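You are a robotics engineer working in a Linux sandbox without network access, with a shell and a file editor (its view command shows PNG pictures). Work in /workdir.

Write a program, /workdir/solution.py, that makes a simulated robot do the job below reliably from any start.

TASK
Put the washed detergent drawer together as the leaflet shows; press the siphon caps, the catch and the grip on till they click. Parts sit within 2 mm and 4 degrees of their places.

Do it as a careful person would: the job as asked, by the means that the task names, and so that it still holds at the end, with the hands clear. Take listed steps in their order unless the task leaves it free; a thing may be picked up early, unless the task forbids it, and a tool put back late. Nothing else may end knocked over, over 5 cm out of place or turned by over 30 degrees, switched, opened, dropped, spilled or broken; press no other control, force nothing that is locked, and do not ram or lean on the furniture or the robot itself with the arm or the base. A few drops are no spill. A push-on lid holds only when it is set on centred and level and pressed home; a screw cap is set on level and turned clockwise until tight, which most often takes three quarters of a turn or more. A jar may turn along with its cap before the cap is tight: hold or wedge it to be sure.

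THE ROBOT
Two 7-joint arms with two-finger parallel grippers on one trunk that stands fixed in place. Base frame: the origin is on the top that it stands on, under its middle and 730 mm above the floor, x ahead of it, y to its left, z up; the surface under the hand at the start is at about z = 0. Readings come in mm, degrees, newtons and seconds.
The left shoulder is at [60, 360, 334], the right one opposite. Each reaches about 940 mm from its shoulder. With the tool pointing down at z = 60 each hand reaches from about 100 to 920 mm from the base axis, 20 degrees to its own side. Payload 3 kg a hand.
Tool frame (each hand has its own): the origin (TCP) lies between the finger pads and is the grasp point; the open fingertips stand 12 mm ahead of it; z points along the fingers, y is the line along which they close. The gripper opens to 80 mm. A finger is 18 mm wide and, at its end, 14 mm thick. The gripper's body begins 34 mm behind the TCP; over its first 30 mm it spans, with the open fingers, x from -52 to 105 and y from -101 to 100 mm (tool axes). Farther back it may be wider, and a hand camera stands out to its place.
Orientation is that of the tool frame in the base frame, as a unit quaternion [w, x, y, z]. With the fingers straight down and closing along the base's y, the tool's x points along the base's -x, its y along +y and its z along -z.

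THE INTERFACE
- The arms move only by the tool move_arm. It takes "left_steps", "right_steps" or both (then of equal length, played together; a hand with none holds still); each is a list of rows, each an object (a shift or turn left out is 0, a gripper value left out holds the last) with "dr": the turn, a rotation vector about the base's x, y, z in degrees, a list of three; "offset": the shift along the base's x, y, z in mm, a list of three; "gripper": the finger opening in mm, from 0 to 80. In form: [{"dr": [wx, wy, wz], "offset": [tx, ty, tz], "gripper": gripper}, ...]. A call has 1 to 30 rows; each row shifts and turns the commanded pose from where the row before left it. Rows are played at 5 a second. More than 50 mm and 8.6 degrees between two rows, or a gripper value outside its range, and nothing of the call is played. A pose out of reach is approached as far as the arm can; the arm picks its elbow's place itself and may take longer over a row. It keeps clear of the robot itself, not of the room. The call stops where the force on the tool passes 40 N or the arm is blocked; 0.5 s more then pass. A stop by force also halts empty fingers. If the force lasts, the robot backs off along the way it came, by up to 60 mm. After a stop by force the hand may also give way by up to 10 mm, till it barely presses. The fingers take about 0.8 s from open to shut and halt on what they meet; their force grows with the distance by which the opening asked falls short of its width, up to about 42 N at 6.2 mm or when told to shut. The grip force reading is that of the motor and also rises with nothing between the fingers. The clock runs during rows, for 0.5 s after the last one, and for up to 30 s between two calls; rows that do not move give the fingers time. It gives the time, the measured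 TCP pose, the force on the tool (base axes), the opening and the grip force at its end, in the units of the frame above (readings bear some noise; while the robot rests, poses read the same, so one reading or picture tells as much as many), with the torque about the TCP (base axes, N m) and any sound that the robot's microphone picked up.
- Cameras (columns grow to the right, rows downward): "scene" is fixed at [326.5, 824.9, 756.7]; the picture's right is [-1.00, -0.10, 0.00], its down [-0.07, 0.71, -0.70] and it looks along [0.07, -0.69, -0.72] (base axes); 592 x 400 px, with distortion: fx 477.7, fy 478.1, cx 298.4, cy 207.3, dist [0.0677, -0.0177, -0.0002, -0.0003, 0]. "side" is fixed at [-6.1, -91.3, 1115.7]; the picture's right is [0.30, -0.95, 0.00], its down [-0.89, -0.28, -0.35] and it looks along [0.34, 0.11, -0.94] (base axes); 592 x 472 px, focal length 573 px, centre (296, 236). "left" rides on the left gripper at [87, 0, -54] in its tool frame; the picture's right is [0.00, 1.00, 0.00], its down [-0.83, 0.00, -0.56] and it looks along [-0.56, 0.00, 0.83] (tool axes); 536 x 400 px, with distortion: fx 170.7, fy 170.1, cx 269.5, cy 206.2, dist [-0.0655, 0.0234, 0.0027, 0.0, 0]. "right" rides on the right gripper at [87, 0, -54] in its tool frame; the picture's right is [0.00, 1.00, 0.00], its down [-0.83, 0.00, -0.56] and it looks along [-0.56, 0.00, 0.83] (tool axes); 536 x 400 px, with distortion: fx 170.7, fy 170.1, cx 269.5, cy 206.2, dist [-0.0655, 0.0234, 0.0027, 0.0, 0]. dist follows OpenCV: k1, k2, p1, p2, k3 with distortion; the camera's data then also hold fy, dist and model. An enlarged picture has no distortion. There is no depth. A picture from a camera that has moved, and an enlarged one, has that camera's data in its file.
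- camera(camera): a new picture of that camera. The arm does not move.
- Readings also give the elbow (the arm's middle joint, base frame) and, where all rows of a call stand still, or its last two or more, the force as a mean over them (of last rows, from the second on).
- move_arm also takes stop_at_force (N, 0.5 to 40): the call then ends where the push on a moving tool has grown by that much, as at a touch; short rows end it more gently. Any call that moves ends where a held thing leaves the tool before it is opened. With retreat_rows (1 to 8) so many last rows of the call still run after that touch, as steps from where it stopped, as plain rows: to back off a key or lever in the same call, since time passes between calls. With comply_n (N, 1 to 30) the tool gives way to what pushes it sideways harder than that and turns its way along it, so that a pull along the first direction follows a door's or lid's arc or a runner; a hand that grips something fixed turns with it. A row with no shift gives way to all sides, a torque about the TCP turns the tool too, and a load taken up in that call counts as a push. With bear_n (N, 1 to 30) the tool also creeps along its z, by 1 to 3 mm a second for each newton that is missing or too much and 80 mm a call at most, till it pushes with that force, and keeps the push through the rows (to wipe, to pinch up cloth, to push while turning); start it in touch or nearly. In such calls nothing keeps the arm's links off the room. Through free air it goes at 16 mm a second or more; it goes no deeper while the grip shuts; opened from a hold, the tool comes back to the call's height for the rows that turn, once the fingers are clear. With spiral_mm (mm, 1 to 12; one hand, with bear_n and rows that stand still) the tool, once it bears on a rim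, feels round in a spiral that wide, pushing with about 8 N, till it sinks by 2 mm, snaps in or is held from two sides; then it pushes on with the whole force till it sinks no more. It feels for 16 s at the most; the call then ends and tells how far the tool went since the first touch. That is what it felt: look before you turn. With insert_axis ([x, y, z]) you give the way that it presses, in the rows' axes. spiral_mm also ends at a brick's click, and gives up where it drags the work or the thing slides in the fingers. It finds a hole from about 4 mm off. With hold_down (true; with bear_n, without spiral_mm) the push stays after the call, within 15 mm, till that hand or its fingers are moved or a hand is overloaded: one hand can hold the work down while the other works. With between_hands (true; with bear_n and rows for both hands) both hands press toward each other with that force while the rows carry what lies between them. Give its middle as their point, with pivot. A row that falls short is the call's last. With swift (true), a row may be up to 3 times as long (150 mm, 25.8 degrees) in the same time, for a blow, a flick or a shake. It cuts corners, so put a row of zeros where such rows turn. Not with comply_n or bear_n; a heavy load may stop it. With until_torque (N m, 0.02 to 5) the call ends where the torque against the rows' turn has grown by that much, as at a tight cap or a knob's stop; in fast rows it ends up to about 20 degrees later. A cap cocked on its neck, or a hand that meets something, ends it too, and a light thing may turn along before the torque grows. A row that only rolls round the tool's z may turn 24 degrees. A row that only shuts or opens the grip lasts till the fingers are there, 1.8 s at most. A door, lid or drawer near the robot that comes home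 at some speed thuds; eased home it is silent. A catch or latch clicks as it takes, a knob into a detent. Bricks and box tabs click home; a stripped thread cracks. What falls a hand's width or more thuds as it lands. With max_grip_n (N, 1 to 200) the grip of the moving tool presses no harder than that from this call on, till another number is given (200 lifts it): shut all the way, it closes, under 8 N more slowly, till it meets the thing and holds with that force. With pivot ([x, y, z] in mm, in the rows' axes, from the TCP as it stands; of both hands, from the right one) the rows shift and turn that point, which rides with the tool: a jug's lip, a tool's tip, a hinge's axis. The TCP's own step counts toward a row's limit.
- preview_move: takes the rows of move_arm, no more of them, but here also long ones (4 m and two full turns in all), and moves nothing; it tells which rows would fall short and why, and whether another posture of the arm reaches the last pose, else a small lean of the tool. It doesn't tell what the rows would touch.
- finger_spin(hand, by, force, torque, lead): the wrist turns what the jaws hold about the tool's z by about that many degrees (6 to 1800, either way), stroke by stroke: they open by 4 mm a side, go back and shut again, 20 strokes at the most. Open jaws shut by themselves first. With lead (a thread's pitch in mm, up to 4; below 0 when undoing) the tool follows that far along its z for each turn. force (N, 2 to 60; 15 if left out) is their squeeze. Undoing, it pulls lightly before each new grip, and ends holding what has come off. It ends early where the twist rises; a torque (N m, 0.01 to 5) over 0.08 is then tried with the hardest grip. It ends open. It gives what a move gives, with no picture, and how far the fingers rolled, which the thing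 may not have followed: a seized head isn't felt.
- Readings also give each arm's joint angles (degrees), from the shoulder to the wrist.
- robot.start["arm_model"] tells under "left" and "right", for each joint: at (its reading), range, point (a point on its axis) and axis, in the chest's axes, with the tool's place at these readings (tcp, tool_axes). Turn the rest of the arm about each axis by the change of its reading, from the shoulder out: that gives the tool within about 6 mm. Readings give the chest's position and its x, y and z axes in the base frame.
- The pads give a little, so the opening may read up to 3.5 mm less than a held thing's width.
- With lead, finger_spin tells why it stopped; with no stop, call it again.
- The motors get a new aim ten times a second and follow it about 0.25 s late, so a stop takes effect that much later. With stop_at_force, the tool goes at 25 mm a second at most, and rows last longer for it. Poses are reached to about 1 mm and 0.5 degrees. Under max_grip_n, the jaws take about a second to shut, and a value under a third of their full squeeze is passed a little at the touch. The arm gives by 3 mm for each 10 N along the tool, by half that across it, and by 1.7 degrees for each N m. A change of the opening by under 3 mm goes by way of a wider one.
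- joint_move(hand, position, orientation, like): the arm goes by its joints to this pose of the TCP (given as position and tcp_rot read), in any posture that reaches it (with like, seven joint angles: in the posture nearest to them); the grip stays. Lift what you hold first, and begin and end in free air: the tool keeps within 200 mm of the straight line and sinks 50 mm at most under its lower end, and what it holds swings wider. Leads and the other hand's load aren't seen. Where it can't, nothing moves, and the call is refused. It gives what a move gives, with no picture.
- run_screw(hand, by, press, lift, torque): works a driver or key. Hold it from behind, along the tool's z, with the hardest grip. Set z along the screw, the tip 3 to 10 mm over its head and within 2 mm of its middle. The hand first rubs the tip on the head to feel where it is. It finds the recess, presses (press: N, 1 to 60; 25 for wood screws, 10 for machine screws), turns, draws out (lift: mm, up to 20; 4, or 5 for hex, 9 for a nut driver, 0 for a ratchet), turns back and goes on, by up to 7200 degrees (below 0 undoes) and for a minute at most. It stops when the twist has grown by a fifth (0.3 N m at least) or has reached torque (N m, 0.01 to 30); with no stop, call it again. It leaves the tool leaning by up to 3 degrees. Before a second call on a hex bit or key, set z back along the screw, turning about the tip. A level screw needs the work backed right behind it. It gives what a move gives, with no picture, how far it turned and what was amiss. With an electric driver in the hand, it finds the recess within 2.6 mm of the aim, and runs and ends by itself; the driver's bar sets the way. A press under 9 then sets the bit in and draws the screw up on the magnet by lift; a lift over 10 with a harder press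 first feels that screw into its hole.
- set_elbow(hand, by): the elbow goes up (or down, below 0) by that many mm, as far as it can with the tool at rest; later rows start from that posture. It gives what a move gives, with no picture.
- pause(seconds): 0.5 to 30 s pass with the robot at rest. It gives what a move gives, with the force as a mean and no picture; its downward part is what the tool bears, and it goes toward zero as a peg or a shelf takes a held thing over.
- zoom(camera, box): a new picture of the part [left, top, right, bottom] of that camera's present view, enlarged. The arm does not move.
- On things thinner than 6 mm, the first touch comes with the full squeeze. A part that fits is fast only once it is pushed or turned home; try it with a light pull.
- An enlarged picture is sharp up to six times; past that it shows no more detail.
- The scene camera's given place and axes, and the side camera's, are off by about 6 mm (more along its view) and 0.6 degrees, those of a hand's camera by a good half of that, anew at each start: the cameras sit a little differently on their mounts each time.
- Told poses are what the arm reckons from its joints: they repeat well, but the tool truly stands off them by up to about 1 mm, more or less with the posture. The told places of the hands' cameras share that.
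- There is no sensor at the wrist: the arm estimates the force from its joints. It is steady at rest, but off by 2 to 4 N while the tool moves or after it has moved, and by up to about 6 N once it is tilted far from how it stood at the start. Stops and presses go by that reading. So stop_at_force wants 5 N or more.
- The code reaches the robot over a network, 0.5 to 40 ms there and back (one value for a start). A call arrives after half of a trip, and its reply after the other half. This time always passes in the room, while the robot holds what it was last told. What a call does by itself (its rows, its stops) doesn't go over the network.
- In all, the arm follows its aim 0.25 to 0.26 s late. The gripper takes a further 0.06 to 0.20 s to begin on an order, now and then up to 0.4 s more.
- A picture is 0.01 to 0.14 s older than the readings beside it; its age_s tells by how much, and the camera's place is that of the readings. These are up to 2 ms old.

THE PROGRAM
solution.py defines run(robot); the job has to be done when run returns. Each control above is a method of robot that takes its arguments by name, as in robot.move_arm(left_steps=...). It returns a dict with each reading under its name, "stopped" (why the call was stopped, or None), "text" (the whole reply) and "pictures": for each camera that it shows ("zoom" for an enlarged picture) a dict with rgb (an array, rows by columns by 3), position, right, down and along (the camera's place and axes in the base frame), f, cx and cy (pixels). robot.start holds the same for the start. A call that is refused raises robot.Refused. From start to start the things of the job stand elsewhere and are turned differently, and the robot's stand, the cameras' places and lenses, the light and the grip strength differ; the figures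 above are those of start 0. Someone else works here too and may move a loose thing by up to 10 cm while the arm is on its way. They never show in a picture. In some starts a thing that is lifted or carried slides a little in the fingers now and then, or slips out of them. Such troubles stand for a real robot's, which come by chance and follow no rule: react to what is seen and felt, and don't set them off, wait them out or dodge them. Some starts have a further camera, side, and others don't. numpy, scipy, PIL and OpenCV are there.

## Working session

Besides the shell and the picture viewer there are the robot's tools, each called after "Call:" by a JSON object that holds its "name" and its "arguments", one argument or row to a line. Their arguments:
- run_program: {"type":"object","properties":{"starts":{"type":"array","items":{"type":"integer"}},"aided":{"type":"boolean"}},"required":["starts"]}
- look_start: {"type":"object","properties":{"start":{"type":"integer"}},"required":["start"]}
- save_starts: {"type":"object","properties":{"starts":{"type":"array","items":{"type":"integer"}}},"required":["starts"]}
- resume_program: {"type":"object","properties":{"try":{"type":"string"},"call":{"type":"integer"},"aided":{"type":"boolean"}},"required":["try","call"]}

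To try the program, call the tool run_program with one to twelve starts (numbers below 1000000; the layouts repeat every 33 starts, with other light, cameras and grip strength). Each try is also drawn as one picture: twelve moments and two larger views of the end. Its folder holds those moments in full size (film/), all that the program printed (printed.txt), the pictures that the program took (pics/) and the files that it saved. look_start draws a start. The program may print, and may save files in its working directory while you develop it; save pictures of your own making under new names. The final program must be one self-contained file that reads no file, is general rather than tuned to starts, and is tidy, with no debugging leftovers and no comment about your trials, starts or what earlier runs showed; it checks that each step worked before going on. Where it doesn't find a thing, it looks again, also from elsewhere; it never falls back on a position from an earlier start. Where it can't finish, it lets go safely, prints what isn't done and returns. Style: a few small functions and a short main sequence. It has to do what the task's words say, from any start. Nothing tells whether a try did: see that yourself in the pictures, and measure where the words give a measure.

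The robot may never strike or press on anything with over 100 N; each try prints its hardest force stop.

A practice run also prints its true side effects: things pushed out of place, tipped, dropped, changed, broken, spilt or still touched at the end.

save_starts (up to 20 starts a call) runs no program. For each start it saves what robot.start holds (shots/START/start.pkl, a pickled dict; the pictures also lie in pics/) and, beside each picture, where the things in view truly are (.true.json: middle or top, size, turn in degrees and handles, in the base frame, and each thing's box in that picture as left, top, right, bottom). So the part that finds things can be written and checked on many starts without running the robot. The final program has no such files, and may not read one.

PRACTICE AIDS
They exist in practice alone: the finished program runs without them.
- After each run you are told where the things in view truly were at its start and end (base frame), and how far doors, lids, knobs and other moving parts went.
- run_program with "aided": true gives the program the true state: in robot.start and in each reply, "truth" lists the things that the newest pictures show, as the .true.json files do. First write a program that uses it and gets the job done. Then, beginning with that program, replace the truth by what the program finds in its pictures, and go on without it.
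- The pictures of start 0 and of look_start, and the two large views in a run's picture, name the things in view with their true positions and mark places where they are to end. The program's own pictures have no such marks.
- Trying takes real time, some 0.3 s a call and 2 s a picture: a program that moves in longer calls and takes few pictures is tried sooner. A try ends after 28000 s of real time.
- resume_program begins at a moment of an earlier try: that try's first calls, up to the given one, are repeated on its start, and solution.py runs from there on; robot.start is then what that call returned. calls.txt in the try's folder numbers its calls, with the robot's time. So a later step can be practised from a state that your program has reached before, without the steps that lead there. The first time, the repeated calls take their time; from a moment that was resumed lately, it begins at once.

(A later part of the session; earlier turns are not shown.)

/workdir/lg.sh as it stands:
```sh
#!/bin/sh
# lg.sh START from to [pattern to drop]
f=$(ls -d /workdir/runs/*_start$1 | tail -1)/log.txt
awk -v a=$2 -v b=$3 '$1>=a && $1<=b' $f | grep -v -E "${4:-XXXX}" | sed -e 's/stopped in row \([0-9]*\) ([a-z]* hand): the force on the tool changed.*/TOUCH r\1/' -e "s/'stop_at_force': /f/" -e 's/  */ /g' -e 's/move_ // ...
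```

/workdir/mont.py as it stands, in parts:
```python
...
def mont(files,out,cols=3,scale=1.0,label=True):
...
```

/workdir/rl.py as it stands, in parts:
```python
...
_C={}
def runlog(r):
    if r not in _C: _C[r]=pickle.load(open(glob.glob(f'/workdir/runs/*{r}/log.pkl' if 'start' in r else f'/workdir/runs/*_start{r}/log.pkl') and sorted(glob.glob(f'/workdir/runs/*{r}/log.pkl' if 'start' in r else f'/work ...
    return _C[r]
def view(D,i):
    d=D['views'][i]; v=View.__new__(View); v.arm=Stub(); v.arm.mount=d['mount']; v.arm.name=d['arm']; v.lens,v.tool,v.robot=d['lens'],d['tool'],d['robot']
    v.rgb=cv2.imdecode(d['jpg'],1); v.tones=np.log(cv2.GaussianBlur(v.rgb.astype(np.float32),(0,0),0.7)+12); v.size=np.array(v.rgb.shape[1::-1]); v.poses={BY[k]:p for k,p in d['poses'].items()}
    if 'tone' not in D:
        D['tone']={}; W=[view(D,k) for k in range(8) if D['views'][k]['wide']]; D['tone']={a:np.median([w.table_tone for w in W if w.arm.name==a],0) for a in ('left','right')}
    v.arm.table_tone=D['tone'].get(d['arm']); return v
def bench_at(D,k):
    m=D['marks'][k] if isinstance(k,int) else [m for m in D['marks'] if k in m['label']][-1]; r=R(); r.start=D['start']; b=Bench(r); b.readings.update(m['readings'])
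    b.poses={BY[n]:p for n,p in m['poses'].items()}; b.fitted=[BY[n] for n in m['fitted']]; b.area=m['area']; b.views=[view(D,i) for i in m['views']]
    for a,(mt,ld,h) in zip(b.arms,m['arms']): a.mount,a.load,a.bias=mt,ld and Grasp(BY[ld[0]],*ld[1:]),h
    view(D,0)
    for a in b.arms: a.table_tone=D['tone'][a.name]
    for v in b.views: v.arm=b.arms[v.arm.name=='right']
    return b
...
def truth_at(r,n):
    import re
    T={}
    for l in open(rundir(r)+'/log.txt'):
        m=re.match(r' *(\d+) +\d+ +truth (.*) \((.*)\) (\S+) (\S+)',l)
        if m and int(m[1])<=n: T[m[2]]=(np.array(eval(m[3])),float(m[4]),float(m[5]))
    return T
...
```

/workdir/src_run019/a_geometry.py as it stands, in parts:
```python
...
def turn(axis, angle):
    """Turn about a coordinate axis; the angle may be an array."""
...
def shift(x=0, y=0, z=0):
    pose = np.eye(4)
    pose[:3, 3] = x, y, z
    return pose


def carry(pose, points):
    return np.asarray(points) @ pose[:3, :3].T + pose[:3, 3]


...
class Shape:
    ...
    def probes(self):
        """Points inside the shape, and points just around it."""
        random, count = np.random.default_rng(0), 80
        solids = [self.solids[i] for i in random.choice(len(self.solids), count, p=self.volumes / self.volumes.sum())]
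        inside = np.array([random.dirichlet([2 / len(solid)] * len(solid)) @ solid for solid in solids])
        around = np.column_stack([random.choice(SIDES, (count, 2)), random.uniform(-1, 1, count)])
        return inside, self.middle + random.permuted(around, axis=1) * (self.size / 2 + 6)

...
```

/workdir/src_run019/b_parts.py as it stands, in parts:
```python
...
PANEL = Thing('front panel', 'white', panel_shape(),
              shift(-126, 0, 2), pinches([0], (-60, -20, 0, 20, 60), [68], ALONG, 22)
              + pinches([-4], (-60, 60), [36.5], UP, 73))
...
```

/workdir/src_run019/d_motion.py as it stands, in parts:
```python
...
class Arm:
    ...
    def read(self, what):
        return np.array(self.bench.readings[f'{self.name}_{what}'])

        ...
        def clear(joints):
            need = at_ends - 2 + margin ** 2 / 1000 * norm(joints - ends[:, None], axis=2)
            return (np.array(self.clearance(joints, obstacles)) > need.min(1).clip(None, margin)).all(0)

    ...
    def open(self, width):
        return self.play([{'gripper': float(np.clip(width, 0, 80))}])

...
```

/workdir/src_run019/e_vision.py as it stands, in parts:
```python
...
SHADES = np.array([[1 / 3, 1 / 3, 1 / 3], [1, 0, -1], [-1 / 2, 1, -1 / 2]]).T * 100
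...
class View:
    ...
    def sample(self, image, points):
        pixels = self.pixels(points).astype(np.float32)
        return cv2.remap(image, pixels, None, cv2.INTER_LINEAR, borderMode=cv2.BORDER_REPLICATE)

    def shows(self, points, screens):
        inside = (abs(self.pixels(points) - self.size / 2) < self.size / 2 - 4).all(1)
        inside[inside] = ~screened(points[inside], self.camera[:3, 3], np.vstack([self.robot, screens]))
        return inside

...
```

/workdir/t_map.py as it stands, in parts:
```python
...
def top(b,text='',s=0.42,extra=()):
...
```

```bash
cd /workdir && python3 rl.py 116 3 0.85 f37 f39 138:v17 138:v18 138:f43 138:f40; ./lg.sh 142 60 200 'go . joint|> next|> insp|> search|> look_a|approach|> survey| fit |next_move' 150 | awk '!/truth/ || /long div|body/' | head -70
```

```text
 60 144 truth long divider (393.0, 152.0, 56.0) -7.0 0
 60 144 pick r 4 [ 0. 0. 31.] -> [371.6, 154.5, 73.6] F [0.1, 0.3, -2.9] w 3.5 
 60 145 < pick right cpu 0 
 61 145 truth long divider (371.0, 125.0, 6.0) 16.0 90
 61 145 pick r 4 [-45.1 -75.5 62.5] -> [326.6, 79.5, 135.6] F [0.8, 2.2, -1.5] w 17.6 
 61 146 CHAOS long divider
 62 146 pick r 1 [0 0 0] -> [326.8, 79.7, 135.6] F [0.1, 1.8, -1.3] w 80.0 
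 69 159 < inspect long divider cpu 4 False
 82 178 DEVIATES [ 91.1 1.2 -32.2 152.5 -4.4 16.8 15. ] [77.8, 1.0, -19.1, 152.3, -5.9, 17.0, 16.4]
 83 180 < look_around cpu 2 
 83 180 < search long divider cpu 8 [363.3 148.9 4.5] yaw 16.4 tilt 90.0
 89 203 < inspect long divider cpu 10 True
 89 203 > pick left
 95 235 grab l 1 [0 0 0] -> [440.7, 145.2, 74.4] F [-0.2, -0.5, -0.1] w 66.9 
 98 239 truth detergent drawer body (439.0, -46.0, 28.0) 91.0 0
 99 240 release l 1 [0 0 0] -> [444.8, 144.7, 18.3] F [-0.7, -0.9, 9.5] w 66.9 
 100 241 release l 6 [-1.8 -0.5 60. ] -> [441.9, 146.2, 73.8] F [0.8, -0.3, -2.3] w 80.0 
 100 243 < FAILED pick left : the left arm fell short
 107 258 < inspect long divider cpu 10 True
 107 258 > pick right
 110 283 grab r 1 [0 0 0] -> [440.7, 144.7, 74.1] F [0.6, -0.1, -0.5] w 66.9 
 113 288 truth detergent drawer body (439.0, -45.0, 28.0) 90.0 0
 114 289 release r 1 [0 0 0] -> [441.5, 145.9, 21.5] F [0.5, -0.4, 0.7] w 66.9 
 115 290 release r 6 [-1.9 -0.6 60. ] -> [440.2, 144.7, 80.8] F [0.7, 0.6, -1.1] w 80.0 
 115 292 < FAILED pick right : the right arm met something
 141 325 < survey cpu 1 
 141 325 < search short divider cpu 6 [346.3 324. 5.9] yaw -88.0 tilt 0.0
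 141 325 < search liquid gate cpu 4 [291. 323.6 5.9] yaw -95.7 tilt 0.0
 141 325 < search blue siphon cap cpu 4 [ 216.3 -119.3 0. ] yaw 153.4 tilt 0.0
 141 325 < search green siphon cap cpu 4 [ 359.9 -240.7 0. ] yaw 97.0 tilt 0.0
 141 325 < search filling cover cpu 6 [ 514.5 -284.5 -0.9] yaw -7.8 tilt 0.0
 141 325 < search release catch cpu 26 [ 283.5 -445. -0.2] yaw 103.7 tilt 0.0
 141 325 < search front panel cpu 11 [ 422.8 -390.4 0.1] yaw 100.5 tilt 0.1
 141 325 < search pull grip cpu 9 [186.2 10.3 -0.8] yaw 2.8 tilt 0.0
 149 374 < inspect drawer body cpu 12 False
 162 401 < look_around cpu 2 
 162 401 < search drawer body cpu 6 [438.6 -58.1 -0. ] yaw 90.7 tilt 0.0
 164 409 < inspect drawer body cpu 6 True
 166 416 < inspect long divider cpu 3 True
 166 416 > pick right
 170 437 grab r 1 [0 0 0] -> [296.0, 103.2, 72.1] F [0.3, 0.2, -0.1] w 66.9 
 174 443 grab r 1 [0 0 0] -> [298.2, 104.6, 12.8] F [0.0, 1.1, 1.0] w 49.9 
 175 444 truth long divider (371.0, 125.0, 38.0) 16.0 90
 175 444 pick r 4 [ 0. 0. 33.] -> [298.3, 104.8, 45.2] F [-0.7, 0.7, -3.2] w 49.9 
 175 446 < pick right cpu 0 
 175 446 > hand_over right
 176 446 truth long divider (470.0, 83.0, 166.0) -56.0 97
 177 458 truth long divider (482.0, 91.0, 47.0) -114.0 94
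 178 461 go r pause {'seconds': 0.5} -> [498.5, 172.0, 216.3] F [-0.5, 0.2, -0.2] w 0.0 
 179 462 go r 1 [0 0 0] -> [498.5, 172.0, 216.3] F [0.3, 0.1, 0.0] w 80.0 
 179 463 < FAILED hand_over right : the long divider slipped out of the fingers
 186 480 < inspect long divider cpu 10 False
```

View /workdir/pics/m.png

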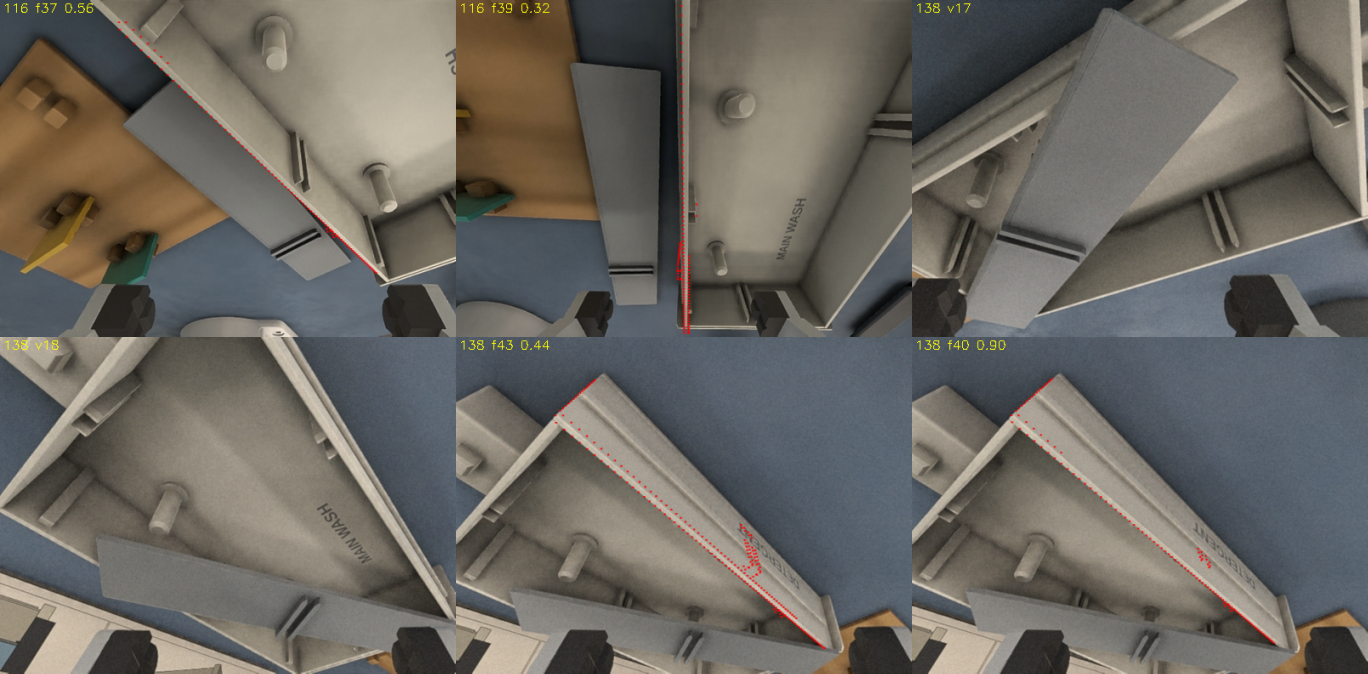

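```bash
cd /workdir && cat > e13.py <<'E'
"""where dropped parts landed (body frame) and whether they were recovered"""
from rl import *
import re
for f in sorted(glob.glob('runs/0[12]*_start*/log.txt')):
    r=f.split('/')[1]; L=open(f).read().splitlines(); seen=set()
    for l in L:
        m=re.match(r' *(\d+) +\d+ (?:< FAILED .*: the (.*) slipped|CHAOS (.*))',l)
        if m and m[1] not in seen:
            seen.add(m[1]); name=m[2] or m[3]; T=truth_at(r,int(m[1])+8)
            key='siphon cap' if 'cap' in name else name
            if key not in T or not m[2]: continue
            c,y,_=T['detergent drawer body']; B=shift(*c[:2])@turn(Z,y)@shift(-14)
            print(r,m[1],name,'in body frame',carry(inv(B),T[key][0]).round(),'tilt',T[key][2])
E
python3 e13.py; ./lg.sh 161 150 285 'go . joint|> next|> insp|> search|> look_a|approach|> survey| fit |next_move|feel_|press_home . |aim' 130 | awk '!/truth/ || /short div/' | head -60
```

```text
010_start34 115 short divider in body frame [ -86. -294.    8.] tilt 90.0
011_start76 269 release catch in body frame [-372.   73.   15.] tilt 0.0
011_start76 319 release catch in body frame [-115. -146.   13.] tilt 90.0
011_start78 307 release catch in body frame [ 284. -247.   15.] tilt 0.0
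011_start78 320 release catch in body frame [ 246. -254.   15.] tilt 0.0
011_start85 314 release catch in body frame [-295. -108.   11.] tilt 90.0
011_start92 80 long divider in body frame [ -93. -191.    6.] tilt 90.0
014_start44 65 long divider in body frame [-274.  -20.   17.] tilt 82.0
014_start63 203 short divider in body frame [-0. 36. 27.] tilt 0.0
014_start63 204 short divider in body frame [-0. 36. 27.] tilt 0.0
014_start74 72 long divider in body frame [-336. -112.    7.] tilt 90.0
014_start86 386 pull grip in body frame [  49. -234.    8.] tilt 0.0
014_start86 411 pull grip in body frame [  56. -224.    8.] tilt 0.0
019_start126 249 release catch in body frame [-54. 179.  15.] tilt 0.0
019_start126 285 front panel in body frame [ 56. 179.  41.] tilt 0.0
020_start138 68 long divider in body frame [-31.   7.  57.] tilt 90.0
020_start138 804 liquid gate in body frame [  -1. -705.    2.] tilt 90.0
020_start142 179 long divider in body frame [150. -43.  47.] tilt 94.0
020_start146 245 liquid gate in body frame [507. 106.   2.] tilt 90.0
020_start147 64 long divider in body frame [ 325. -200.   29.] tilt 2.0
020_start147 624 release catch in body frame [-363.  -10.   13.] tilt 90.0
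020_start152 363 filling cover in body frame [  -5. -150.   11.] tilt 0.0
 150 346 grab r 1 [0 0 0] -> [348.1, 226.1, 106.6] F [1.9, 0.7, -0.9] w 20.4 
 154 352 truth short divider (347.0, 225.0, 30.0) -90.0 0
 154 352 grab r 1 [0 0 0] -> [347.7, 224.9, 46.7] F [2.4, 1.2, 0.6] w 3.6 
 155 353 truth short divider (347.0, 224.0, 74.0) -89.0 0
 155 353 pick r 5 [ 0. 0. 45.] -> [347.5, 223.7, 91.5] F [2.0, -1.0, 0.3] w 3.6 
 155 355 < pick right cpu 0 
 156 355 truth short divider (354.0, 122.0, 8.0) -84.0 90
 156 355 pick r 4 [ 42.6 -77. 60. ] -> [390.4, 147.5, 151.4] F [1.4, 0.6, -0.1] w 17.7 
 156 356 CHAOS short divider
 157 356 pick r 1 [0 0 0] -> [390.4, 147.6, 151.3] F [1.1, 1.5, -0.3] w 80.1 
 162 365 < inspect short divider cpu 3 False
 176 390 < look_around cpu 2 
 176 390 < search short divider cpu 12 [377.8 124.2 8.5] yaw -83.9 tilt 90.0
 182 414 < inspect short divider cpu 9 True
 182 414 > pick left
 188 435 grab l 1 [0 0 0] -> [357.5, 102.8, 77.5] F [-0.5, 1.9, -0.9] w 53.0 
 192 441 truth short divider (354.0, 122.0, 8.0) -85.0 90
 192 441 grab l 1 [0 0 0] -> [355.1, 100.0, 17.4] F [-1.4, 0.7, -0.1] w 45.9 
 193 442 truth short divider (354.0, 122.0, 41.0) -85.0 90
 193 442 pick l 4 [ 0. 0. 33.] -> [355.3, 100.0, 50.5] F [-0.7, 1.5, -0.2] w 45.9 
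 193 444 < pick left cpu 0 
 193 444 > set_down left
 194 444 truth short divider (577.0, 315.0, 59.0) -1.0 90
 195 452 truth short divider (589.0, 291.0, 36.0) -1.0 90
 196 454 truth short divider (587.0, 291.0, 3.0) -1.0 90
 196 454 set_down l 19 [ -1.4 -0.3 -37.5] {f6} -> [608.6, 289.9, 11.7] F [-1.2, 0.9, 0.8] w 45.9 TOUCH r19
 197 458 truth short divider (587.0, 291.0, 2.0) -1.0 90
 197 458 release l 1 [0 0 0] -> [608.6, 289.9, 11.7] F [-0.9, 1.0, -0.2] w 55.8 
 198 459 release l 5 [ 0. 0. 60.] -> [608.2, 290.5, 71.8] F [-1.6, 1.2, 0.7] w 79.9 
 198 461 < set_down left cpu 0 
 200 464 < inspect short divider cpu 3 True
 200 464 > pick left
 204 475 grab l 1 [0 0 0] -> [587.9, 308.6, 72.3] F [-1.0, 0.6, -0.5] w 75.8 
 208 481 grab l 1 [0 0 0] -> [586.8, 307.1, 12.7] F [-1.6, 1.3, 3.2] w 58.0 
 209 482 truth short divider (587.0, 290.0, 34.0) -1.0 90
 209 482 pick l 4 [ 0. 0. 33.] -> [586.2, 307.2, 44.2] F [-1.2, 0.7, -1.0] w 58.0 
 209 484 < pick left cpu 0 
 209 484 > hand_over left
 210 484 truth short divider (526.0, 233.0, 90.0) 3.0 68
 211 490 truth short divider (495.0, 144.0, 179.0) 3.0 38
 212 491 truth short divider (495.0, 145.0, 179.0) 3.0 38
 222 506 grab r 1 [0 0 0] -> [506.8, 95.9, 246.6] F [3.1, -0.2, -2.3] w 20.1 
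 226 511 truth short divider (495.0, 145.0, 179.0) 3.0 37
 226 511 grab r 1 [0 0 0] -> [497.4, 130.6, 198.9] F [2.6, -3.0, -0.3] w 3.2 
 227 512 truth short divider (495.0, 145.0, 180.0) 4.0 37
 227 512 release l 1 [0 0 0] -> [492.7, 163.5, 172.2] F [0.8, 0.2, -0.8] w 67.8 
 228 513 release l 5 [ 1.4 48.3 35.6] -> [494.0, 211.4, 207.5] F [0.0, 1.3, -0.4] w 79.9 
 228 515 < hand_over left cpu 1 
 228 515 > insert right
 232 521 truth short divider (373.0, -54.0, 110.0) 2.0 0
 234 523 truth short divider (374.0, -54.0, 110.0) 2.0 0
 239 530 truth short divider (373.0, -53.0, 110.0) 2.0 0
 243 537 truth short divider (375.0, -55.0, 100.0) 2.0 0
 244 540 truth short divider (376.0, -54.0, 91.0) 2.0 1
 245 541 truth short divider (376.0, -55.0, 85.0) 2.0 0
 245 542 > press_home right
 246 542 truth short divider (375.0, -55.0, 78.0) 2.0 1
 247 544 truth short divider (376.0, -54.0, 78.0) 2.0 1
 248 551 < FAILED press_home right : the short divider did not go home
 249 551 truth short divider (376.0, -55.0, 113.0) 2.0 1
```

```bash
cd /workdir && grep -E "truth det|FAILED (pick|insert|hand|set|drag)|CHAOS|> drag|> assem" runs/020_start161/log.txt | cut -c1-110 | awk '/truth/{k=$7 $8 $10; gsub(/[(,]/,"",$7); gsub(/,/,"",$8); if((($7-x)^2+($8-y)^2+($10-a)^2)<9) next; x=$7;y=$8;a=$10} {print}' | head -50; ./lg.sh 161 228 248 'go . joint|truth' 170
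```

```text
1 0 truth detergent drawer body 336.0 -69.0 28.0) -89.0 0
  48   125 > assemble long divider
  62   154 CHAOS long divider
 143   331 > assemble short divider
 156   356 CHAOS short divider
 249   553 < FAILED insert right : the short divider did not go home
 267   585 < FAILED insert right : the short divider did not go home
 285   615 < FAILED insert right : the short divider did not go home
 290   647 > assemble liquid gate
 302   669 CHAOS liquid gate
 367   786 > assemble blue siphon cap
 367   786 > drag_body left
375 825 truth detergent drawer body 377.0 -69.0 28.0) -112.0 0
402 877 truth detergent drawer body 374.0 -66.0 28.0) -116.0 0
404 884 truth detergent drawer body 370.0 -60.0 28.0) -121.0 0
 406   894 < FAILED insert left : the blue siphon cap did not go home
420 914 truth detergent drawer body 368.0 -56.0 28.0) -125.0 0
422 922 truth detergent drawer body 365.0 -50.0 28.0) -129.0 0
 424   931 < FAILED insert left : the blue siphon cap did not go home
 429   953 > drag_body left
438 993 truth detergent drawer body 383.0 -85.0 28.0) -117.0 0
465 1051 truth detergent drawer body 380.0 -82.0 28.0) -120.0 0
467 1058 truth detergent drawer body 378.0 -76.0 28.0) -125.0 0
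 469  1068 < FAILED insert left : the blue siphon cap did not go home
485 1090 truth detergent drawer body 374.0 -70.0 28.0) -131.0 0
 490  1109 > assemble green siphon cap
 512  1153 > assemble filling cover
 512  1153 > drag_body left
521 1172 truth detergent drawer body 338.0 -90.0 28.0) -155.0 0
553 1238 truth detergent drawer body 336.0 -93.0 28.0) -155.0 0
 557  1249 < FAILED insert left : the filling cover did not go home
577 1290 truth detergent drawer body 334.0 -95.0 28.0) -154.0 0
 580  1294 < FAILED insert left : the filling cover did not go home
 603  1340 < FAILED insert left : the filling cover did not go home
630 1390 truth detergent drawer body 338.0 -95.0 28.0) -154.0 0
 636  1409 < FAILED insert left : the filling cover did not go home
 660  1455 < FAILED insert left : the filling cover did not go home
 683  1490 > assemble release catch
 708  1556 > assemble front panel
 748  1630 > assemble pull grip
 778  1689 CHAOS pull grip
 228 513 release l 5 [ 1.4 48.3 35.6] -> [494.0, 211.4, 207.5] F [0.0, 1.3, -0.4] w 79.9 
 228 515 < hand_over left cpu 1 
 228 515 > next_move short divider
 228 515 < next_move short divider cpu 1 
 228 515 > insert right
 232 523 > aim right
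 233 523 fit 193 view 51 short divider match 0.26 moved [-5.1 1.5 -3.6 -0. -0.6 -0.1] [367.5 -52.7 83.3] yaw 1.5 tilt 0.7
 233 523 fit 194 view 51 short divider match 0.24 moved [-3.1 1.4 5.3 -0.2 -1.4 -0.1] [369.5 -52.7 82.2] yaw 1.5 tilt 1.5
 233 523 fit 195 view 51 short divider match 0.34 moved [ 0.1 1.2 -4.6 -0.3 -1. 0.5] [379.2 -52.7 82.7] yaw 2.1 tilt 9.1
 233 523 fit 196 view 51 short divider match 0.40 moved [ 4.7 1.1 1.4 -0.5 -1.1 0.4] [370.8 -53.2 88.7] yaw 1.9 tilt 6.8
 238 530 fit 197 view 53 drawer body match 0.52 moved [-0.2 -0.7 -0.4 0.1 0.1 0.1] [336.4 -55.1 -0.4] yaw -88.5 tilt 0.1
 242 537 fit 198 view 54 drawer body match 0.43 moved [ 0.3 0.6 -0.3 -0.1 -0.3 0. ] [336.8 -54.5 -0.3] yaw -88.5 tilt 0.3
 242 537 < aim right cpu 4 
 243 537 approach r 2 [ 2. -0.6 -9.8] {f12} -> [374.2, -54.5, 124.1] F [1.2, 0.7, 0.0] w 3.2 
 244 540 approach r 2 [ 0.2 0.4 -8.9] {f12} -> [375.0, -53.5, 115.1] F [-0.2, -0.9, 0.3] w 3.2 
 245 541 approach r 2 [-0.6 -0.6 -6.9] {f12} -> [374.7, -54.5, 108.7] F [1.0, 0.1, 1.7] w 3.2 
 245 542 > press_home right
 246 542 press_home r 28 [ 0. 0. -61.5] {f8} -> [374.8, -54.4, 102.5] F [-0.7, -0.4, 2.2] w 3.2 TOUCH r5
 247 544 feel_around r 29 [ 0. -0. 0.] {'bear_n': 6, 'insert_axis': [0, 0, -1]} -> [375.1, -53.6, 101.9] F [2.2, -1.6, 3.8] w 3.2 
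 248 550 press_home r 28 [ 0. 0. -54.7] {f8} -> [374.9, -53.8, 101.8] F [2.8, 0.5, 2.4] w 3.2 TOUCH r3
 248 551 < FAILED press_home right : the short divider did not go home
```

```bash
cd /workdir && ./lg.sh 161 249 286 'go . joint|next_move|> |feel' 150 | grep -v 'truth [^s]' | head -50; python3 rl.py 161 3 0.8 f196 v52 v55 v56 v59 v60
```

```text
 249 551 truth short divider (376.0, -55.0, 113.0) 2.0 1
 249 553 < FAILED insert right : the short divider did not go home
 250 553 truth short divider (376.0, -55.0, 112.0) 2.0 1
 251 554 fit 199 view 55 short divider match 0.25 moved [-0.2 -0.6 -3. -0.6 -3. 0.7] [372.6 -54.1 84. ] yaw 2.2 tilt 3.2
 251 554 fit 200 view 55 short divider match 0.22 moved [-0.1 -0.9 0.7 -0.7 1.3 0.3] [372.7 -54.3 77.8] yaw 1.8 tilt 1.3
 251 554 fit 201 view 55 short divider match 0.37 moved [ 2.3 -0.1 -2.3 -0.4 -2.8 0.7] [381.9 -53.4 85. ] yaw 2.3 tilt 10.9
 256 561 fit 202 view 57 drawer body match 0.52 moved [-0.5 -0.8 -0.4 0. 0.1 -0. ] [336.1 -55.3 -0.4] yaw -88.5 tilt 0.1
 258 564 truth short divider (375.0, -55.0, 112.0) 2.0 1
 260 568 fit 203 view 58 drawer body match 0.43 moved [ 0.7 1. -0.2 -0. -0.3 0. ] [336.9 -54.3 -0.2] yaw -88.5 tilt 0.3
 260 568 < aim right cpu 4 
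 261 568 truth short divider (376.0, -54.0, 101.0) 2.0 0
 262 572 truth short divider (376.0, -54.0, 92.0) 2.0 0
 263 573 truth short divider (376.0, -54.0, 84.0) 2.0 0
 266 581 truth short divider (377.0, -54.0, 78.0) 2.0 1
 266 583 < FAILED press_home right : the short divider did not go home
 267 583 truth short divider (376.0, -54.0, 112.0) 2.0 1
 267 585 < FAILED insert right : the short divider did not go home
 269 586 fit 204 view 59 short divider match 0.24 moved [-1.9 -0.6 -2.1 -0.7 -1.8 0.9] [371. -54.4 85.6] yaw 2.4 tilt 2.6
 269 586 fit 205 view 59 short divider match 0.24 moved [-0.6 -0.6 7.3 -0.7 -2.4 0.9] [372.2 -54.4 84.9] yaw 2.3 tilt 3.2
 269 586 fit 206 view 59 short divider match 0.40 moved [ 2.3 0. -1.9 -0.3 -2.7 0.8] [382.1 -53.5 86. ] yaw 2.4 tilt 11.4
 274 593 fit 207 view 61 drawer body match 0.53 moved [-0.5 -1.1 -0.3 0. 0.1 -0. ] [336.2 -55.3 -0.3] yaw -88.5 tilt 0.1
 278 600 fit 208 view 62 drawer body match 0.40 moved [ 0.7 1.2 -0.4 -0.1 -0.3 0. ] [337. -54.2 -0.4] yaw -88.5 tilt 0.3
 278 600 < aim right cpu 3 
 279 600 truth short divider (376.0, -55.0, 101.0) 1.0 1
 280 602 truth short divider (377.0, -55.0, 92.0) 1.0 1
 281 603 truth short divider (376.0, -54.0, 85.0) 1.0 1
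 282 604 truth short divider (376.0, -54.0, 78.0) 1.0 2
 283 605 truth short divider (377.0, -54.0, 77.0) 1.0 2
 284 612 truth short divider (376.0, -54.0, 77.0) 1.0 2
 284 613 < FAILED press_home right : the short divider did not go home
 285 613 truth short divider (376.0, -55.0, 113.0) 1.0 2
 285 615 < FAILED insert right : the short divider did not go home
 285 615 < FAILED assemble short divider : there is no place for the short divider
 286 615 truth short divider (375.0, -54.0, 78.0) 1.0 2
```

View /workdir/pics/m.png

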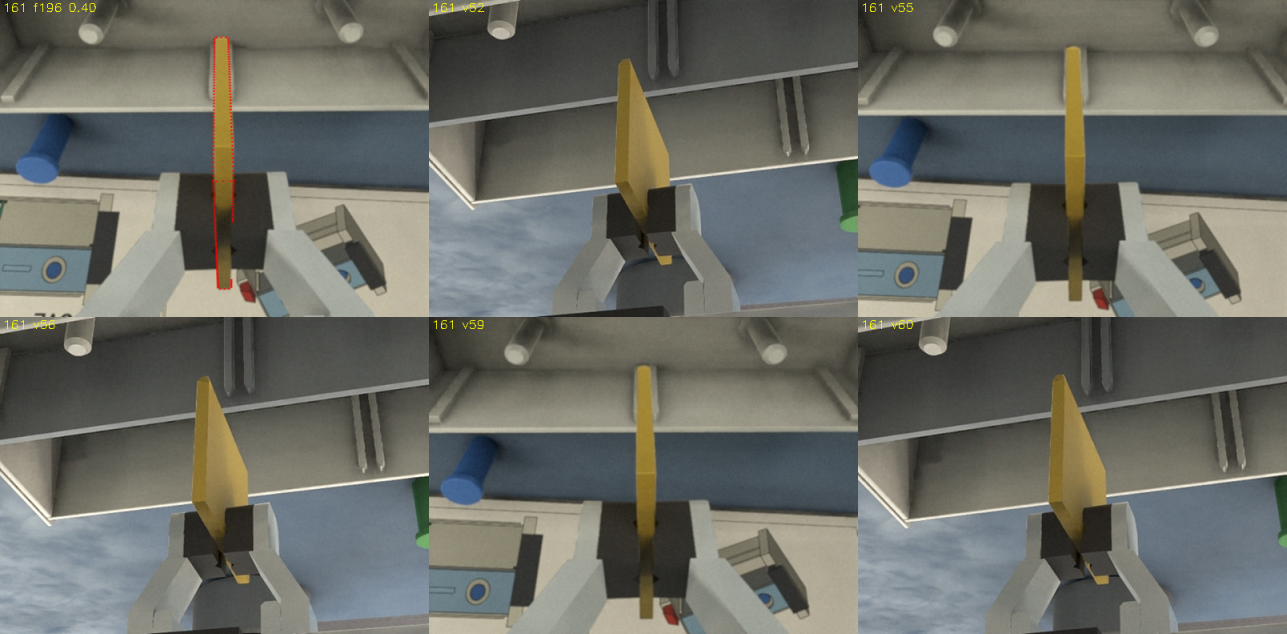

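```bash
cd /workdir && for s in 147 152 116 132 146 135; do echo == $s; grep -E "FAILED (pick|insert|hand|set|drag|next)|CHAOS|> drag|> assem|> set_down|> hand_over|passed 40|stopped.*40" runs/020_start$s/log.txt | sed -e 's/  */ /g' -e 's/< FAILED//' | cut -d' ' -f2,4- | cut -c1-150 | uniq -f1 | tr '\n' ';' | sed 's/> assemble/\n  /g' | cut -c1-420; echo; done
```

```text
== 147
50 
   long divider;64  pick left : the long divider slipped out of the fingers;100 
   short divider;132 
   liquid gate;147 CHAOS liquid gate;205 
   blue siphon cap;219 CHAOS blue siphon cap;259 > set_down left;298 press_home l move_ 16 [ 0. 0. -16.] {'stop_at_force': 35} -> [231.8, 83.5, 47.8] F [0.3, -0.3, 3.0] w 22.8 heard: snap stops so far: 1, the hardes;300 
   green siphon cap;315 CHAOS green siphon cap;354 CHAOS front panel;384 > set_down left;460  next_move green siphon cap : no hand gets at the green siphon cap or its seat;498 > set_down left;554 
   filling cover;568 CHAOS filling cover;607 
   release catch;621 > set_down left;624  set_down left : the release catch slipped out of the fingers;659 > set_down left;708 
   front panel;718  next_move front panel : no hand gets at the front panel or its seat;

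== 152
49 
   long divider;63 CHAOS long divider;94 > hand_over left;135 
   short divider;147 CHAOS short divider;178 
   liquid gate;189 CHAOS liquid gate;221 > set_down right;238 > hand_over right;281 
   blue siphon cap;302 
   green siphon cap;319 CHAOS green siphon cap;338  next_move green siphon cap : no hand gets at the green siphon cap or its seat;346 
   filling cover;363  insert right : the filling cover slipped out of the fingers;392  pick right : the fingers missed the filling cover;454 
   release catch;471  pick left : the release catch is not where it was;516 > set_down right;542 
   front panel;542 > drag_body right;588 
   pull grip;609 > set_down right;

== 116
49 
   long divider;60 CHAOS long divider;167  insert right : the left arm has no clear way;252  insert right : the drawer body was not found;318 > set_down right;402  insert left : no camera gets a view;510 > set_down left;576  insert left : no camera gets a view;656 > set_down left;666 
   short divider;709 go l joint -> [455.2, 460.7, 78.8] F [0.4, 1.4, 7.4] w 79.8 stops so far: 1, the hardest at 40 N stopped (left hand): the force on the tool passed;709  insert right : the left arm met something;719 > set_down right;727 
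   liquid gate;739 CHAOS liquid gate;767 > hand_over right;821  insert left : the drawer body is not where it was;836 
   blue siphon cap;859 
   green siphon cap;871 CHAOS green siphon cap;907 > set_down right;937 
   filling cover;937 > drag_body left;998  insert left : the filling cover does not sit right;998 > drag_body left;2736 assemble release catch;2910 set_down right;2993 set_down left;3045 release catch;3172 set_down left;3430 set_down right;3486 assemble front panel;3486 drag_body left;3560 assemble pull grip;3630 set_down left;

== 132
48 
   long divider;79 
   short divider;95 CHAOS short divider;129 approach l move_ 4 [ -8.9 -0.1 -16.2] {'stop_at_force': 12} -> [334.2, 400.0, 36.8] F [1.2, -0.6, 1.4] w 75.8 stops so far: 1, the hardest at 40 N;131  pick left : the left arm met something;170 > set_down left;184 grab l move_ 1 [0 0 0] -> [607.6, 464.0, 12.6] F [0.1, -1.0, 2.0] w 70.6 stops so far: 2, the hardest at 40 N stopped in row 1 (left hand): the fo;186  pick left
   liquid gate;265 
   blue siphon cap;276 CHAOS blue siphon cap;303 > set_down right;332 
   green siphon cap;346 CHAOS green siphon cap;390 > set_down left;428 > set_down right;456 
   filling cover;470 CHAOS filling cover;504 
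   release catch;518 CHAOS release catch;557 
   front panel;590 
   pull grip;

== 146
49 
   long divider;84 
   short divider;96 CHAOS short divider;123 > hand_over right;166 
   liquid gate;180 CHAOS liquid gate;210 grab r move_ 1 [0 0 0] -> [332.8, 275.6, 28.9] F [-0.2, 1.2, 1.2] w 53.4 stops so far: 1, the hardest at 40 N stopped in row 1 (right hand): the f;211 release r move_ 1 [0 0 0] -> [333.0, 276.1, 30.1] F [-1.4, 2.2, 2.2] w 79.8 stops so far: 2, the hardest at 40 N stopped in row 1 (right hand): th;212  pick right : the fingers missed the liquid gate;225 > set_down right;242 > h
   blue siphon cap;345 
   green siphon cap;366 
   filling cover;394 
   release catch;408 CHAOS release catch;444 > set_down right;474 
   front panel;488 CHAOS front panel;533 > hand_over right;573 
   pull grip;

== 135
51 
   long divider;63 CHAOS long divider;96 > hand_over left;137 
   short divider;153 CHAOS short divider;192 > set_down right;216 > hand_over right;260 
   liquid gate;274 CHAOS liquid gate;326 
   blue siphon cap;350 
   green siphon cap;367 CHAOS green siphon cap;416 
   filling cover;447 
   release catch;471 CHAOS release catch;510 CHAOS front panel;571 > set_down right;605 
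   front panel;629 approach r move_ 3 [ 0.2 3.1 -11.5] {'stop_at_force': 12} -> [212.2, -664.5, 14.2] F [-0.6, 2.0, 1.0] w 80.0 head pan, tilt: [-15.0, 61.7] stops s;631 > hand_over right;667 
   pull grip;
```

```bash
cd /workdir && cat t_map.py; cat > t_rmap.py <<'E'
"""top views of logged states: t_rmap.py START:call ..."""
from rl import *
from t_map import top
def at(a):
    r,n=a.split(':'); D=runlog(r); return bench_at(D,max(i for i,m in enumerate(D['marks']) if m['n']<=int(n)))
if __name__=='__main__': mont([top(at(a),a,.4) for a in sys.argv[1:]],'pics/m.png',3)
E
python3 t_rmap.py 147:345 147:718 152:339 116:1400 135:500 147:460; ./lg.sh 132 122 130 'go . joint|> ' 200; ./lg.sh 132 178 186 'go . joint|> |approach' 200;  ./lg.sh 146 203 212 'go . joint|> |approach' 200
```

```text
from t_plan import *
COL={'white':(255,255,255),'grey':(150,150,150),'yellow':(0,220,220),'teal':(160,160,0),'blue':(255,80,0),'green':(0,200,0),'pale':(255,210,170),'red':(0,0,255),'black':(0,0,0),'wood':(40,100,160)}
def top(b,text='',s=0.42,extra=()):
    im=np.full((int(900*s),int(1200*s),3),90,np.uint8); px=lambda p:((np.column_stack([620-p[:,1],800-p[:,0]])*s)*16).astype(np.int32)
    def poly(p,c,fill=True):
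        h=cv2.convexHull(px(p)); (cv2.fillConvexPoly(im,h,c,16,4) if fill else cv2.polylines(im,[h],True,c,1,16,4))
    for bl in [placed(np.eye(4),MAST[:2])]+[placed(a.shoulder,FOOT) for a in b.arms]:
        for r in bl: poly(np.vstack([rod(*(r[:2]+np.array(q)*r[3:5]),r[6]+.1,(0,0)) for q in product(SIDES,SIDES)]),(120,110,130))
    for th,p in sorted(b.poses.items(),key=lambda o:o[0] is not RACK):
        for sd in th.shape.solids: poly(carry(p,sd),COL[th.colour],th not in(BODY,LEAFLET))
    for th,p in extra:
        for sd in th.shape.solids: poly(carry(p,sd),(255,0,255),False)
    cv2.putText(im,text,(3,16),0,.55,(0,255,255),1); return im
if __name__=='__main__': mont([top(world(n)[0],str(n)) for n in map(int,sys.argv[1:])],'pics/m.png',4)
 126 294 fit 111 view 33 short divider match 0.20 moved [ 0.9 -0.9 0.3 -0. 0. 0.4] [334.4 398.9 8.3] yaw -90.6 tilt 90.0
 126 294 fit 112 view 33 short divider match 0.52 moved [ 3.1 -1.5 -3.3 -2.1 4.7 -0.2] [334.6 398.4 4.7] yaw -91.0 tilt 61.9
 179 432 fit 189 view 47 short divider match 0.60 moved [ 0.8 0.9 0.2 -0.1 0.5 0.3] [615.2 465.7 2.2] yaw -90.4 tilt 89.5
 184 437 truth short divider (591.0, 465.0, 2.0) -91.0 90
 186 441 < FAILED pick left : the fingers missed the short divider
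 205 436 fit 124 view 53 liquid gate match 0.19 moved [ 1.7 -2.4 0.1 0. -0. 1.2] [325.5 281.1 8.1] yaw 60.7 tilt 90.0
 205 436 fit 125 view 53 liquid gate match 0.55 moved [-0.2 -0.3 0.2 0.2 0.5 0.1] [323.8 282.7 19.6] yaw 58.9 tilt 80.7
 207 438 truth liquid gate (321.0, 261.0, 8.0) -120.0 90
 209 441 truth liquid gate (321.0, 262.0, 8.0) -120.0 90
 210 442 truth liquid gate (324.0, 267.0, 8.0) -120.0 90
 211 443 truth liquid gate (322.0, 262.0, 8.0) -122.0 90
 212 445 < FAILED pick right : the fingers missed the liquid gate
```

View /workdir/pics/m.png

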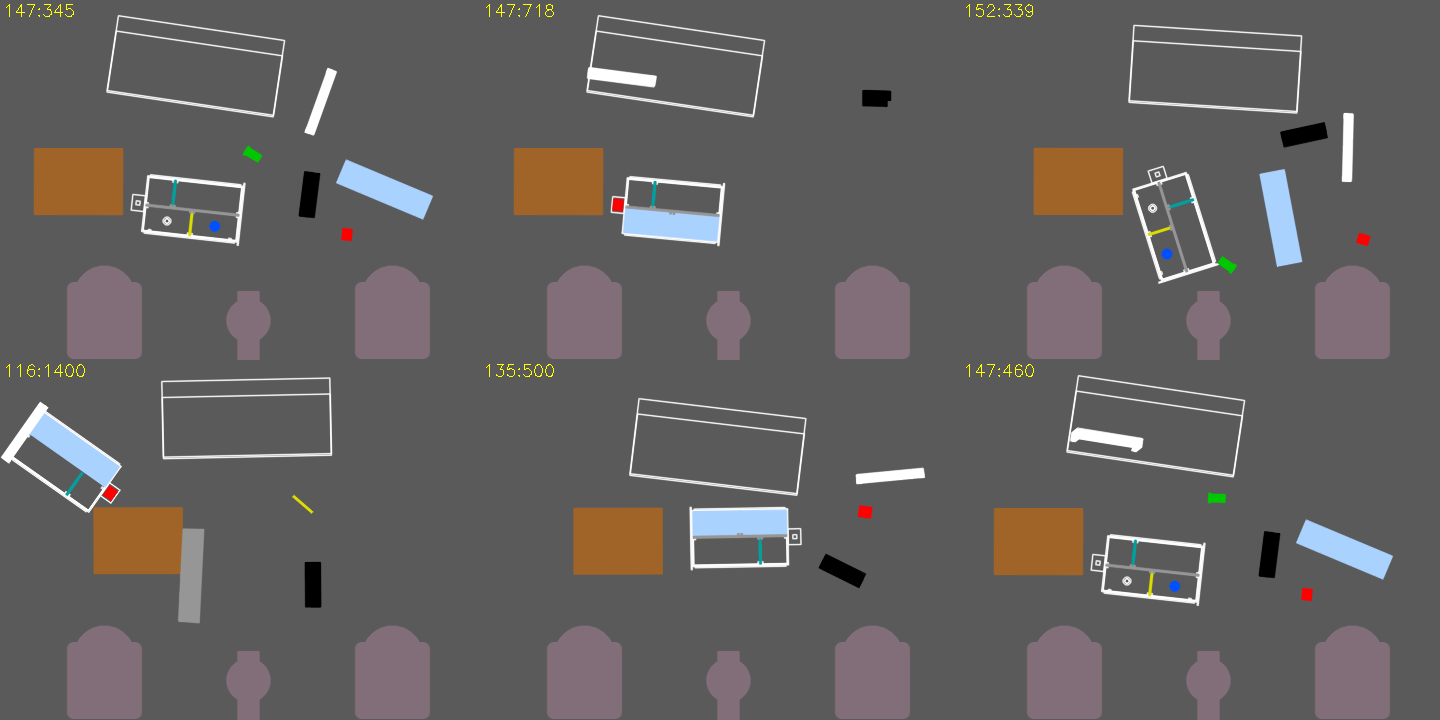

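```bash
cd /workdir && cat > e14.py <<'E'
from rl import *
import rl
def shades(D,name,wide=False):
    out={'left':[],'right':[]}; done=set(); th=BY[name]
    for f in D['fits']:
        if f['thing']==name and f['match']>0.42 and f['view'] not in done and D['views'][f['view']]['n']<(100 if th is not PANEL else 999):
            T=truth_at(r,D['views'][f['view']]['n'])[{'drawer body':'detergent drawer body'}.get(name,name)]
            if norm(carry(f['pose'],th.shape.middle)-T[0])>6: continue
            done.add(f['view']); v=view(D,f['view']); p=carry(f['pose'],np.vstack([th.shape.probes[0],th.shape.fringe[::8]])); p=p[v.shows(p,f['screens'])]
            if len(p): out[v.arm.name].append((v.sample(v.tones,p[None])[0]-v.arm.table_tone)@SHADES)
    return np.vstack(out['left']+out['right']+[np.zeros((0,3))])
for f in sorted(glob.glob('runs/0[12][089]_start*/log.pkl')):
    r=f.split('/')[1]
    if r<'018' or r[:3]=='019' or '156' in r: continue
    D=runlog(r); line=r[9:]
    for name in ('long divider','drawer body','front panel'):
        s=shades(D,name); line+=' | '+(' '.join('%4.0f'%x for x in [*np.percentile(s[:,0],(10,90)),*np.percentile(s[:,1],(15,50,85)),np.median(s[:,2])]) if len(s) else '')
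    print(line,flush=True); rl._C.clear()
E
python3 e14.py
```

```text
Traceback (most recent call last):
  File "/workdir/e14.py", line 17, in <module>
    s=shades(D,name); line+=' | '+(' '.join('%4.0f'%x for x in [*np.percentile(s[:,0],(10,90)),*np.percentile(s[:,1],(15,50,85)),np.median(s[:,2])]) if len(s) else '')
  File "/workdir/e14.py", line 7, in shades
    T=truth_at(r,D['views'][f['view']]['n'])[{'drawer body':'detergent drawer body'}.get(name,name)]
      ~~~~~~~~~~~~~~~~~~~~~~~~~~~~~~~~~~~~~~^^^^^^^^^^^^^^^^^^^^^^^^^^^^^^^^^^^^^^^^^^^^^^^^^^^^^^^^
KeyError: 'long divider'
```

```bash
cd /workdir && python3 - <<'E'
s=open('e14.py').read()
s=s.replace("""[{'drawer body':'detergent drawer body'}.get(name,name)]
            if norm(""",""".get({'drawer body':'detergent drawer body'}.get(name,name))
            if T and norm(""")
open('e14.py','w').write(s)
E
python3 e14.py
```

```text
104 |  -67   21   16   24   27    1 |  -40   51   30   33   36    2 |   -9   75   21   29   33    3
108 |  -70   19   20   23   26    2 |  -27   63   29   33   35    3 |   17   65   27   31   32    2
114 |  -70   12   21   23   27    1 |  -39   53   30   34   37    3 |   16   63   29   31   33    2
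115 |  -42   19   20   22   30    1 |  -18   67   32   34   35    3 |  -12   59   22   28   32    2
121 |  -30   28   20   21   23    2 |  -25   60   29   33   36    3 | 
123 |  -68   33   15   20   23    1 |  -27   56   28   32   35    3 |   18   64   25   31   33    2
126 |  -58   27   18   20   23    1 |  -21   68   29   32   35    2 | 
127 |  -32   24   20   22   24    1 |  -12   71   30   34   36    3 | 
128 |  -50   27   19   21   24    1 |  -29   58   30   33   36    2 |   15   66   28   30   31    3
130 |  -63   35   16   21   24    2 |  -35   62   29   33   35    3 |   28   65   27   31   32    2
131 |  -74   21   16   23   26    2 |  -28   50   32   35   37    3 |   -7   75   18   22   31    2
99 |  -74   26   17   21   25    2 |  -38   53   32   35   37    3 |   -2   73   26   32   33    3
116 |  -93   11   17   22   29    1 |  -22   66   30   33   36    2 | 
132 |  -69   33   17   23   27    2 |  -36   53   32   35   37    3 |   -9   67   28   32   34    2
133 |  -47   20   21   23   26    1 |  -30   63   31   34   37    2 |   -4   51   29   32   33    2
135 |  -54   21   20   22   29    1 |  -29   55   30   33   36    3 |   -4   66   26   32   33    2
137 |  -86   17   16   21   24    2 |  -11   68   26   31   33    2 |   -3   71   20   29   31    2
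138 |  -61   22   20   22   25    1 |  | 
142 |  -38   26   19   21   23    2 |  -24   63   30   34   35    3 | 
146 |  -62   12   18   23   26    1 |  -28   63   30   33   36    3 |   12   68   28   33   34    2
147 |  -67   25   16   21   25    2 |  -23   69   29   33   36    3 |   22   70   30   32   34    2
152 |  -49   34   21   23   25    1 |  -23   56   30   34   37    3 |    9   75   21   24   29    3
161 |  -29   24   17   19   21    1 |  -18   65   29   32   34    3 |    0   74   27   30   33    3
```

```bash
cd /workdir && ./lg.sh 146 195 204 'go . joint|> |approach' 130 | tail -22; ./lg.sh 132 95 124 'go . joint|> |approach' 130 | grep -E 'truth|search|inspect' ; python3 rl.py 146 3 0.8 f123 f125 132:f110 132:f112 132:f189 142:v28
```

```text
 202 421 fit 104 view 52 liquid gate match 0.23 moved [-6.7 3.4 0.2 0. -0. 6.1] [361. 260.4 8.2] yaw -120.0 tilt 90.0
 202 421 fit 105 view 52 liquid gate match 0.30 moved [-6.3 3.3 1.1 2.6 5.3 5.7] [361.4 260.2 14.7] yaw -121.0 tilt 85.4
 202 421 fit 106 view 52 liquid gate match 0.14 moved [ 2.4 -0.4 -1.3 0. 0. 5.7] [364.2 293.8 6.7] yaw -30.3 tilt 90.0
 202 421 fit 107 view 52 liquid gate match 0.49 moved [ 7.5 6.5 -1.8 12.5 0. 4.4] [369.1 300.4 15.2] yaw -31.4 tilt 71.6
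 202 421 fit 108 view 52 liquid gate match 0.24 moved [-0. 0.5 0.8 0.1 0.1 0.6] [323.8 284.1 8.8] yaw 60.0 tilt 89.9
 202 421 fit 109 view 52 liquid gate match 0.64 moved [-0. -0.1 -0.6 0.1 0.1 0.1] [323.9 283.1 18.7] yaw 58.9 tilt 81.2
 202 421 fit 110 view 52 liquid gate match 0.16 moved [-0.8 -6.1 -1.7 -0.1 0. 0.6] [332.5 241. 6.3] yaw 150.0 tilt 89.9
 202 421 fit 111 view 52 liquid gate match 0.19 moved [-5.7 -6.6 1. -2.1 -6.4 -6.3] [327.4 240.9 13.8] yaw 143.8 tilt 80.1
 202 421 fit 112 view 52 liquid gate match 0.21 moved [-8.7 4. 0.2 0. -0. 0.6] [360.9 260.4 8.2] yaw -120.0 tilt 90.0
 202 421 fit 113 view 52 liquid gate match 0.31 moved [-8.2 3.2 2.1 -2.3 -3.1 -0.3] [361.3 260.1 14.5] yaw -121.0 tilt 85.2
 202 421 fit 114 view 52 liquid gate match 0.15 moved [ 1. 0.4 0.5 -0. 0. 4.6] [361.3 293.4 8.5] yaw -26.0 tilt 90.0
 202 421 fit 115 view 52 liquid gate match 0.41 moved [ 8. 3.8 -1.3 3.9 -3.1 0.2] [368.4 296.3 18. ] yaw -29.0 tilt 76.9
 202 421 fit 116 view 52 liquid gate match 0.23 moved [0.2 0.9 0. 0.1 0.1 0.4] [324. 284.5 8. ] yaw 59.9 tilt 89.9
 202 421 fit 117 view 52 liquid gate match 0.65 moved [-0. 0. -0.7 -0. 0. -0. ] [323.9 283.1 18.7] yaw 58.9 tilt 81.2
 202 421 fit 118 view 52 liquid gate match 0.13 moved [ 4.4 0.6 -0.1 -0.1 -0. 4.3] [331.6 241.1 7.9] yaw 147.9 tilt 89.9
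 202 421 fit 119 view 52 liquid gate match 0.20 moved [-0.7 -0.4 1.1 -0.8 -0.1 -0.6] [326.6 240.5 14.9] yaw 143.2 tilt 80.6
 202 421 fit 120 view 52 liquid gate match 0.21 moved [-0.4 0.6 0. 0. -0. 0.7] [361. 260.5 8. ] yaw -120.0 tilt 90.0
 202 421 fit 121 view 52 liquid gate match 0.31 moved [ 0. 0. 0.1 -0.4 0. -0. ] [361.3 260.1 14.7] yaw -121.0 tilt 85.4
 202 421 fit 122 view 52 liquid gate match 0.13 moved [-1.8 -2.1 -0.1 0.1 -0. -1.7] [366.6 295.1 7.9] yaw -31.6 tilt 89.9
 202 421 fit 123 view 52 liquid gate match 0.28 moved [-0.2 -1.6 -4.7 1.8 -2.4 -2. ] [368.2 294.7 19.2] yaw -30.6 tilt 74.1
 202 421 < inspect liquid gate cpu 5 True
 202 421 < next_move liquid gate cpu 31 
 95 218 truth short divider (313.0, 400.0, 17.0) -91.0 67
 95 218 truth liquid gate (285.0, 425.0, 37.0) -90.0 8
 96 219 truth short divider (314.0, 400.0, 16.0) -91.0 67
 102 231 < inspect short divider cpu 3 False
 115 255 < search short divider cpu 7 [333.5 399.1 8.5] yaw -92.4 tilt 74.7
 120 272 < inspect short divider cpu 7 True
```

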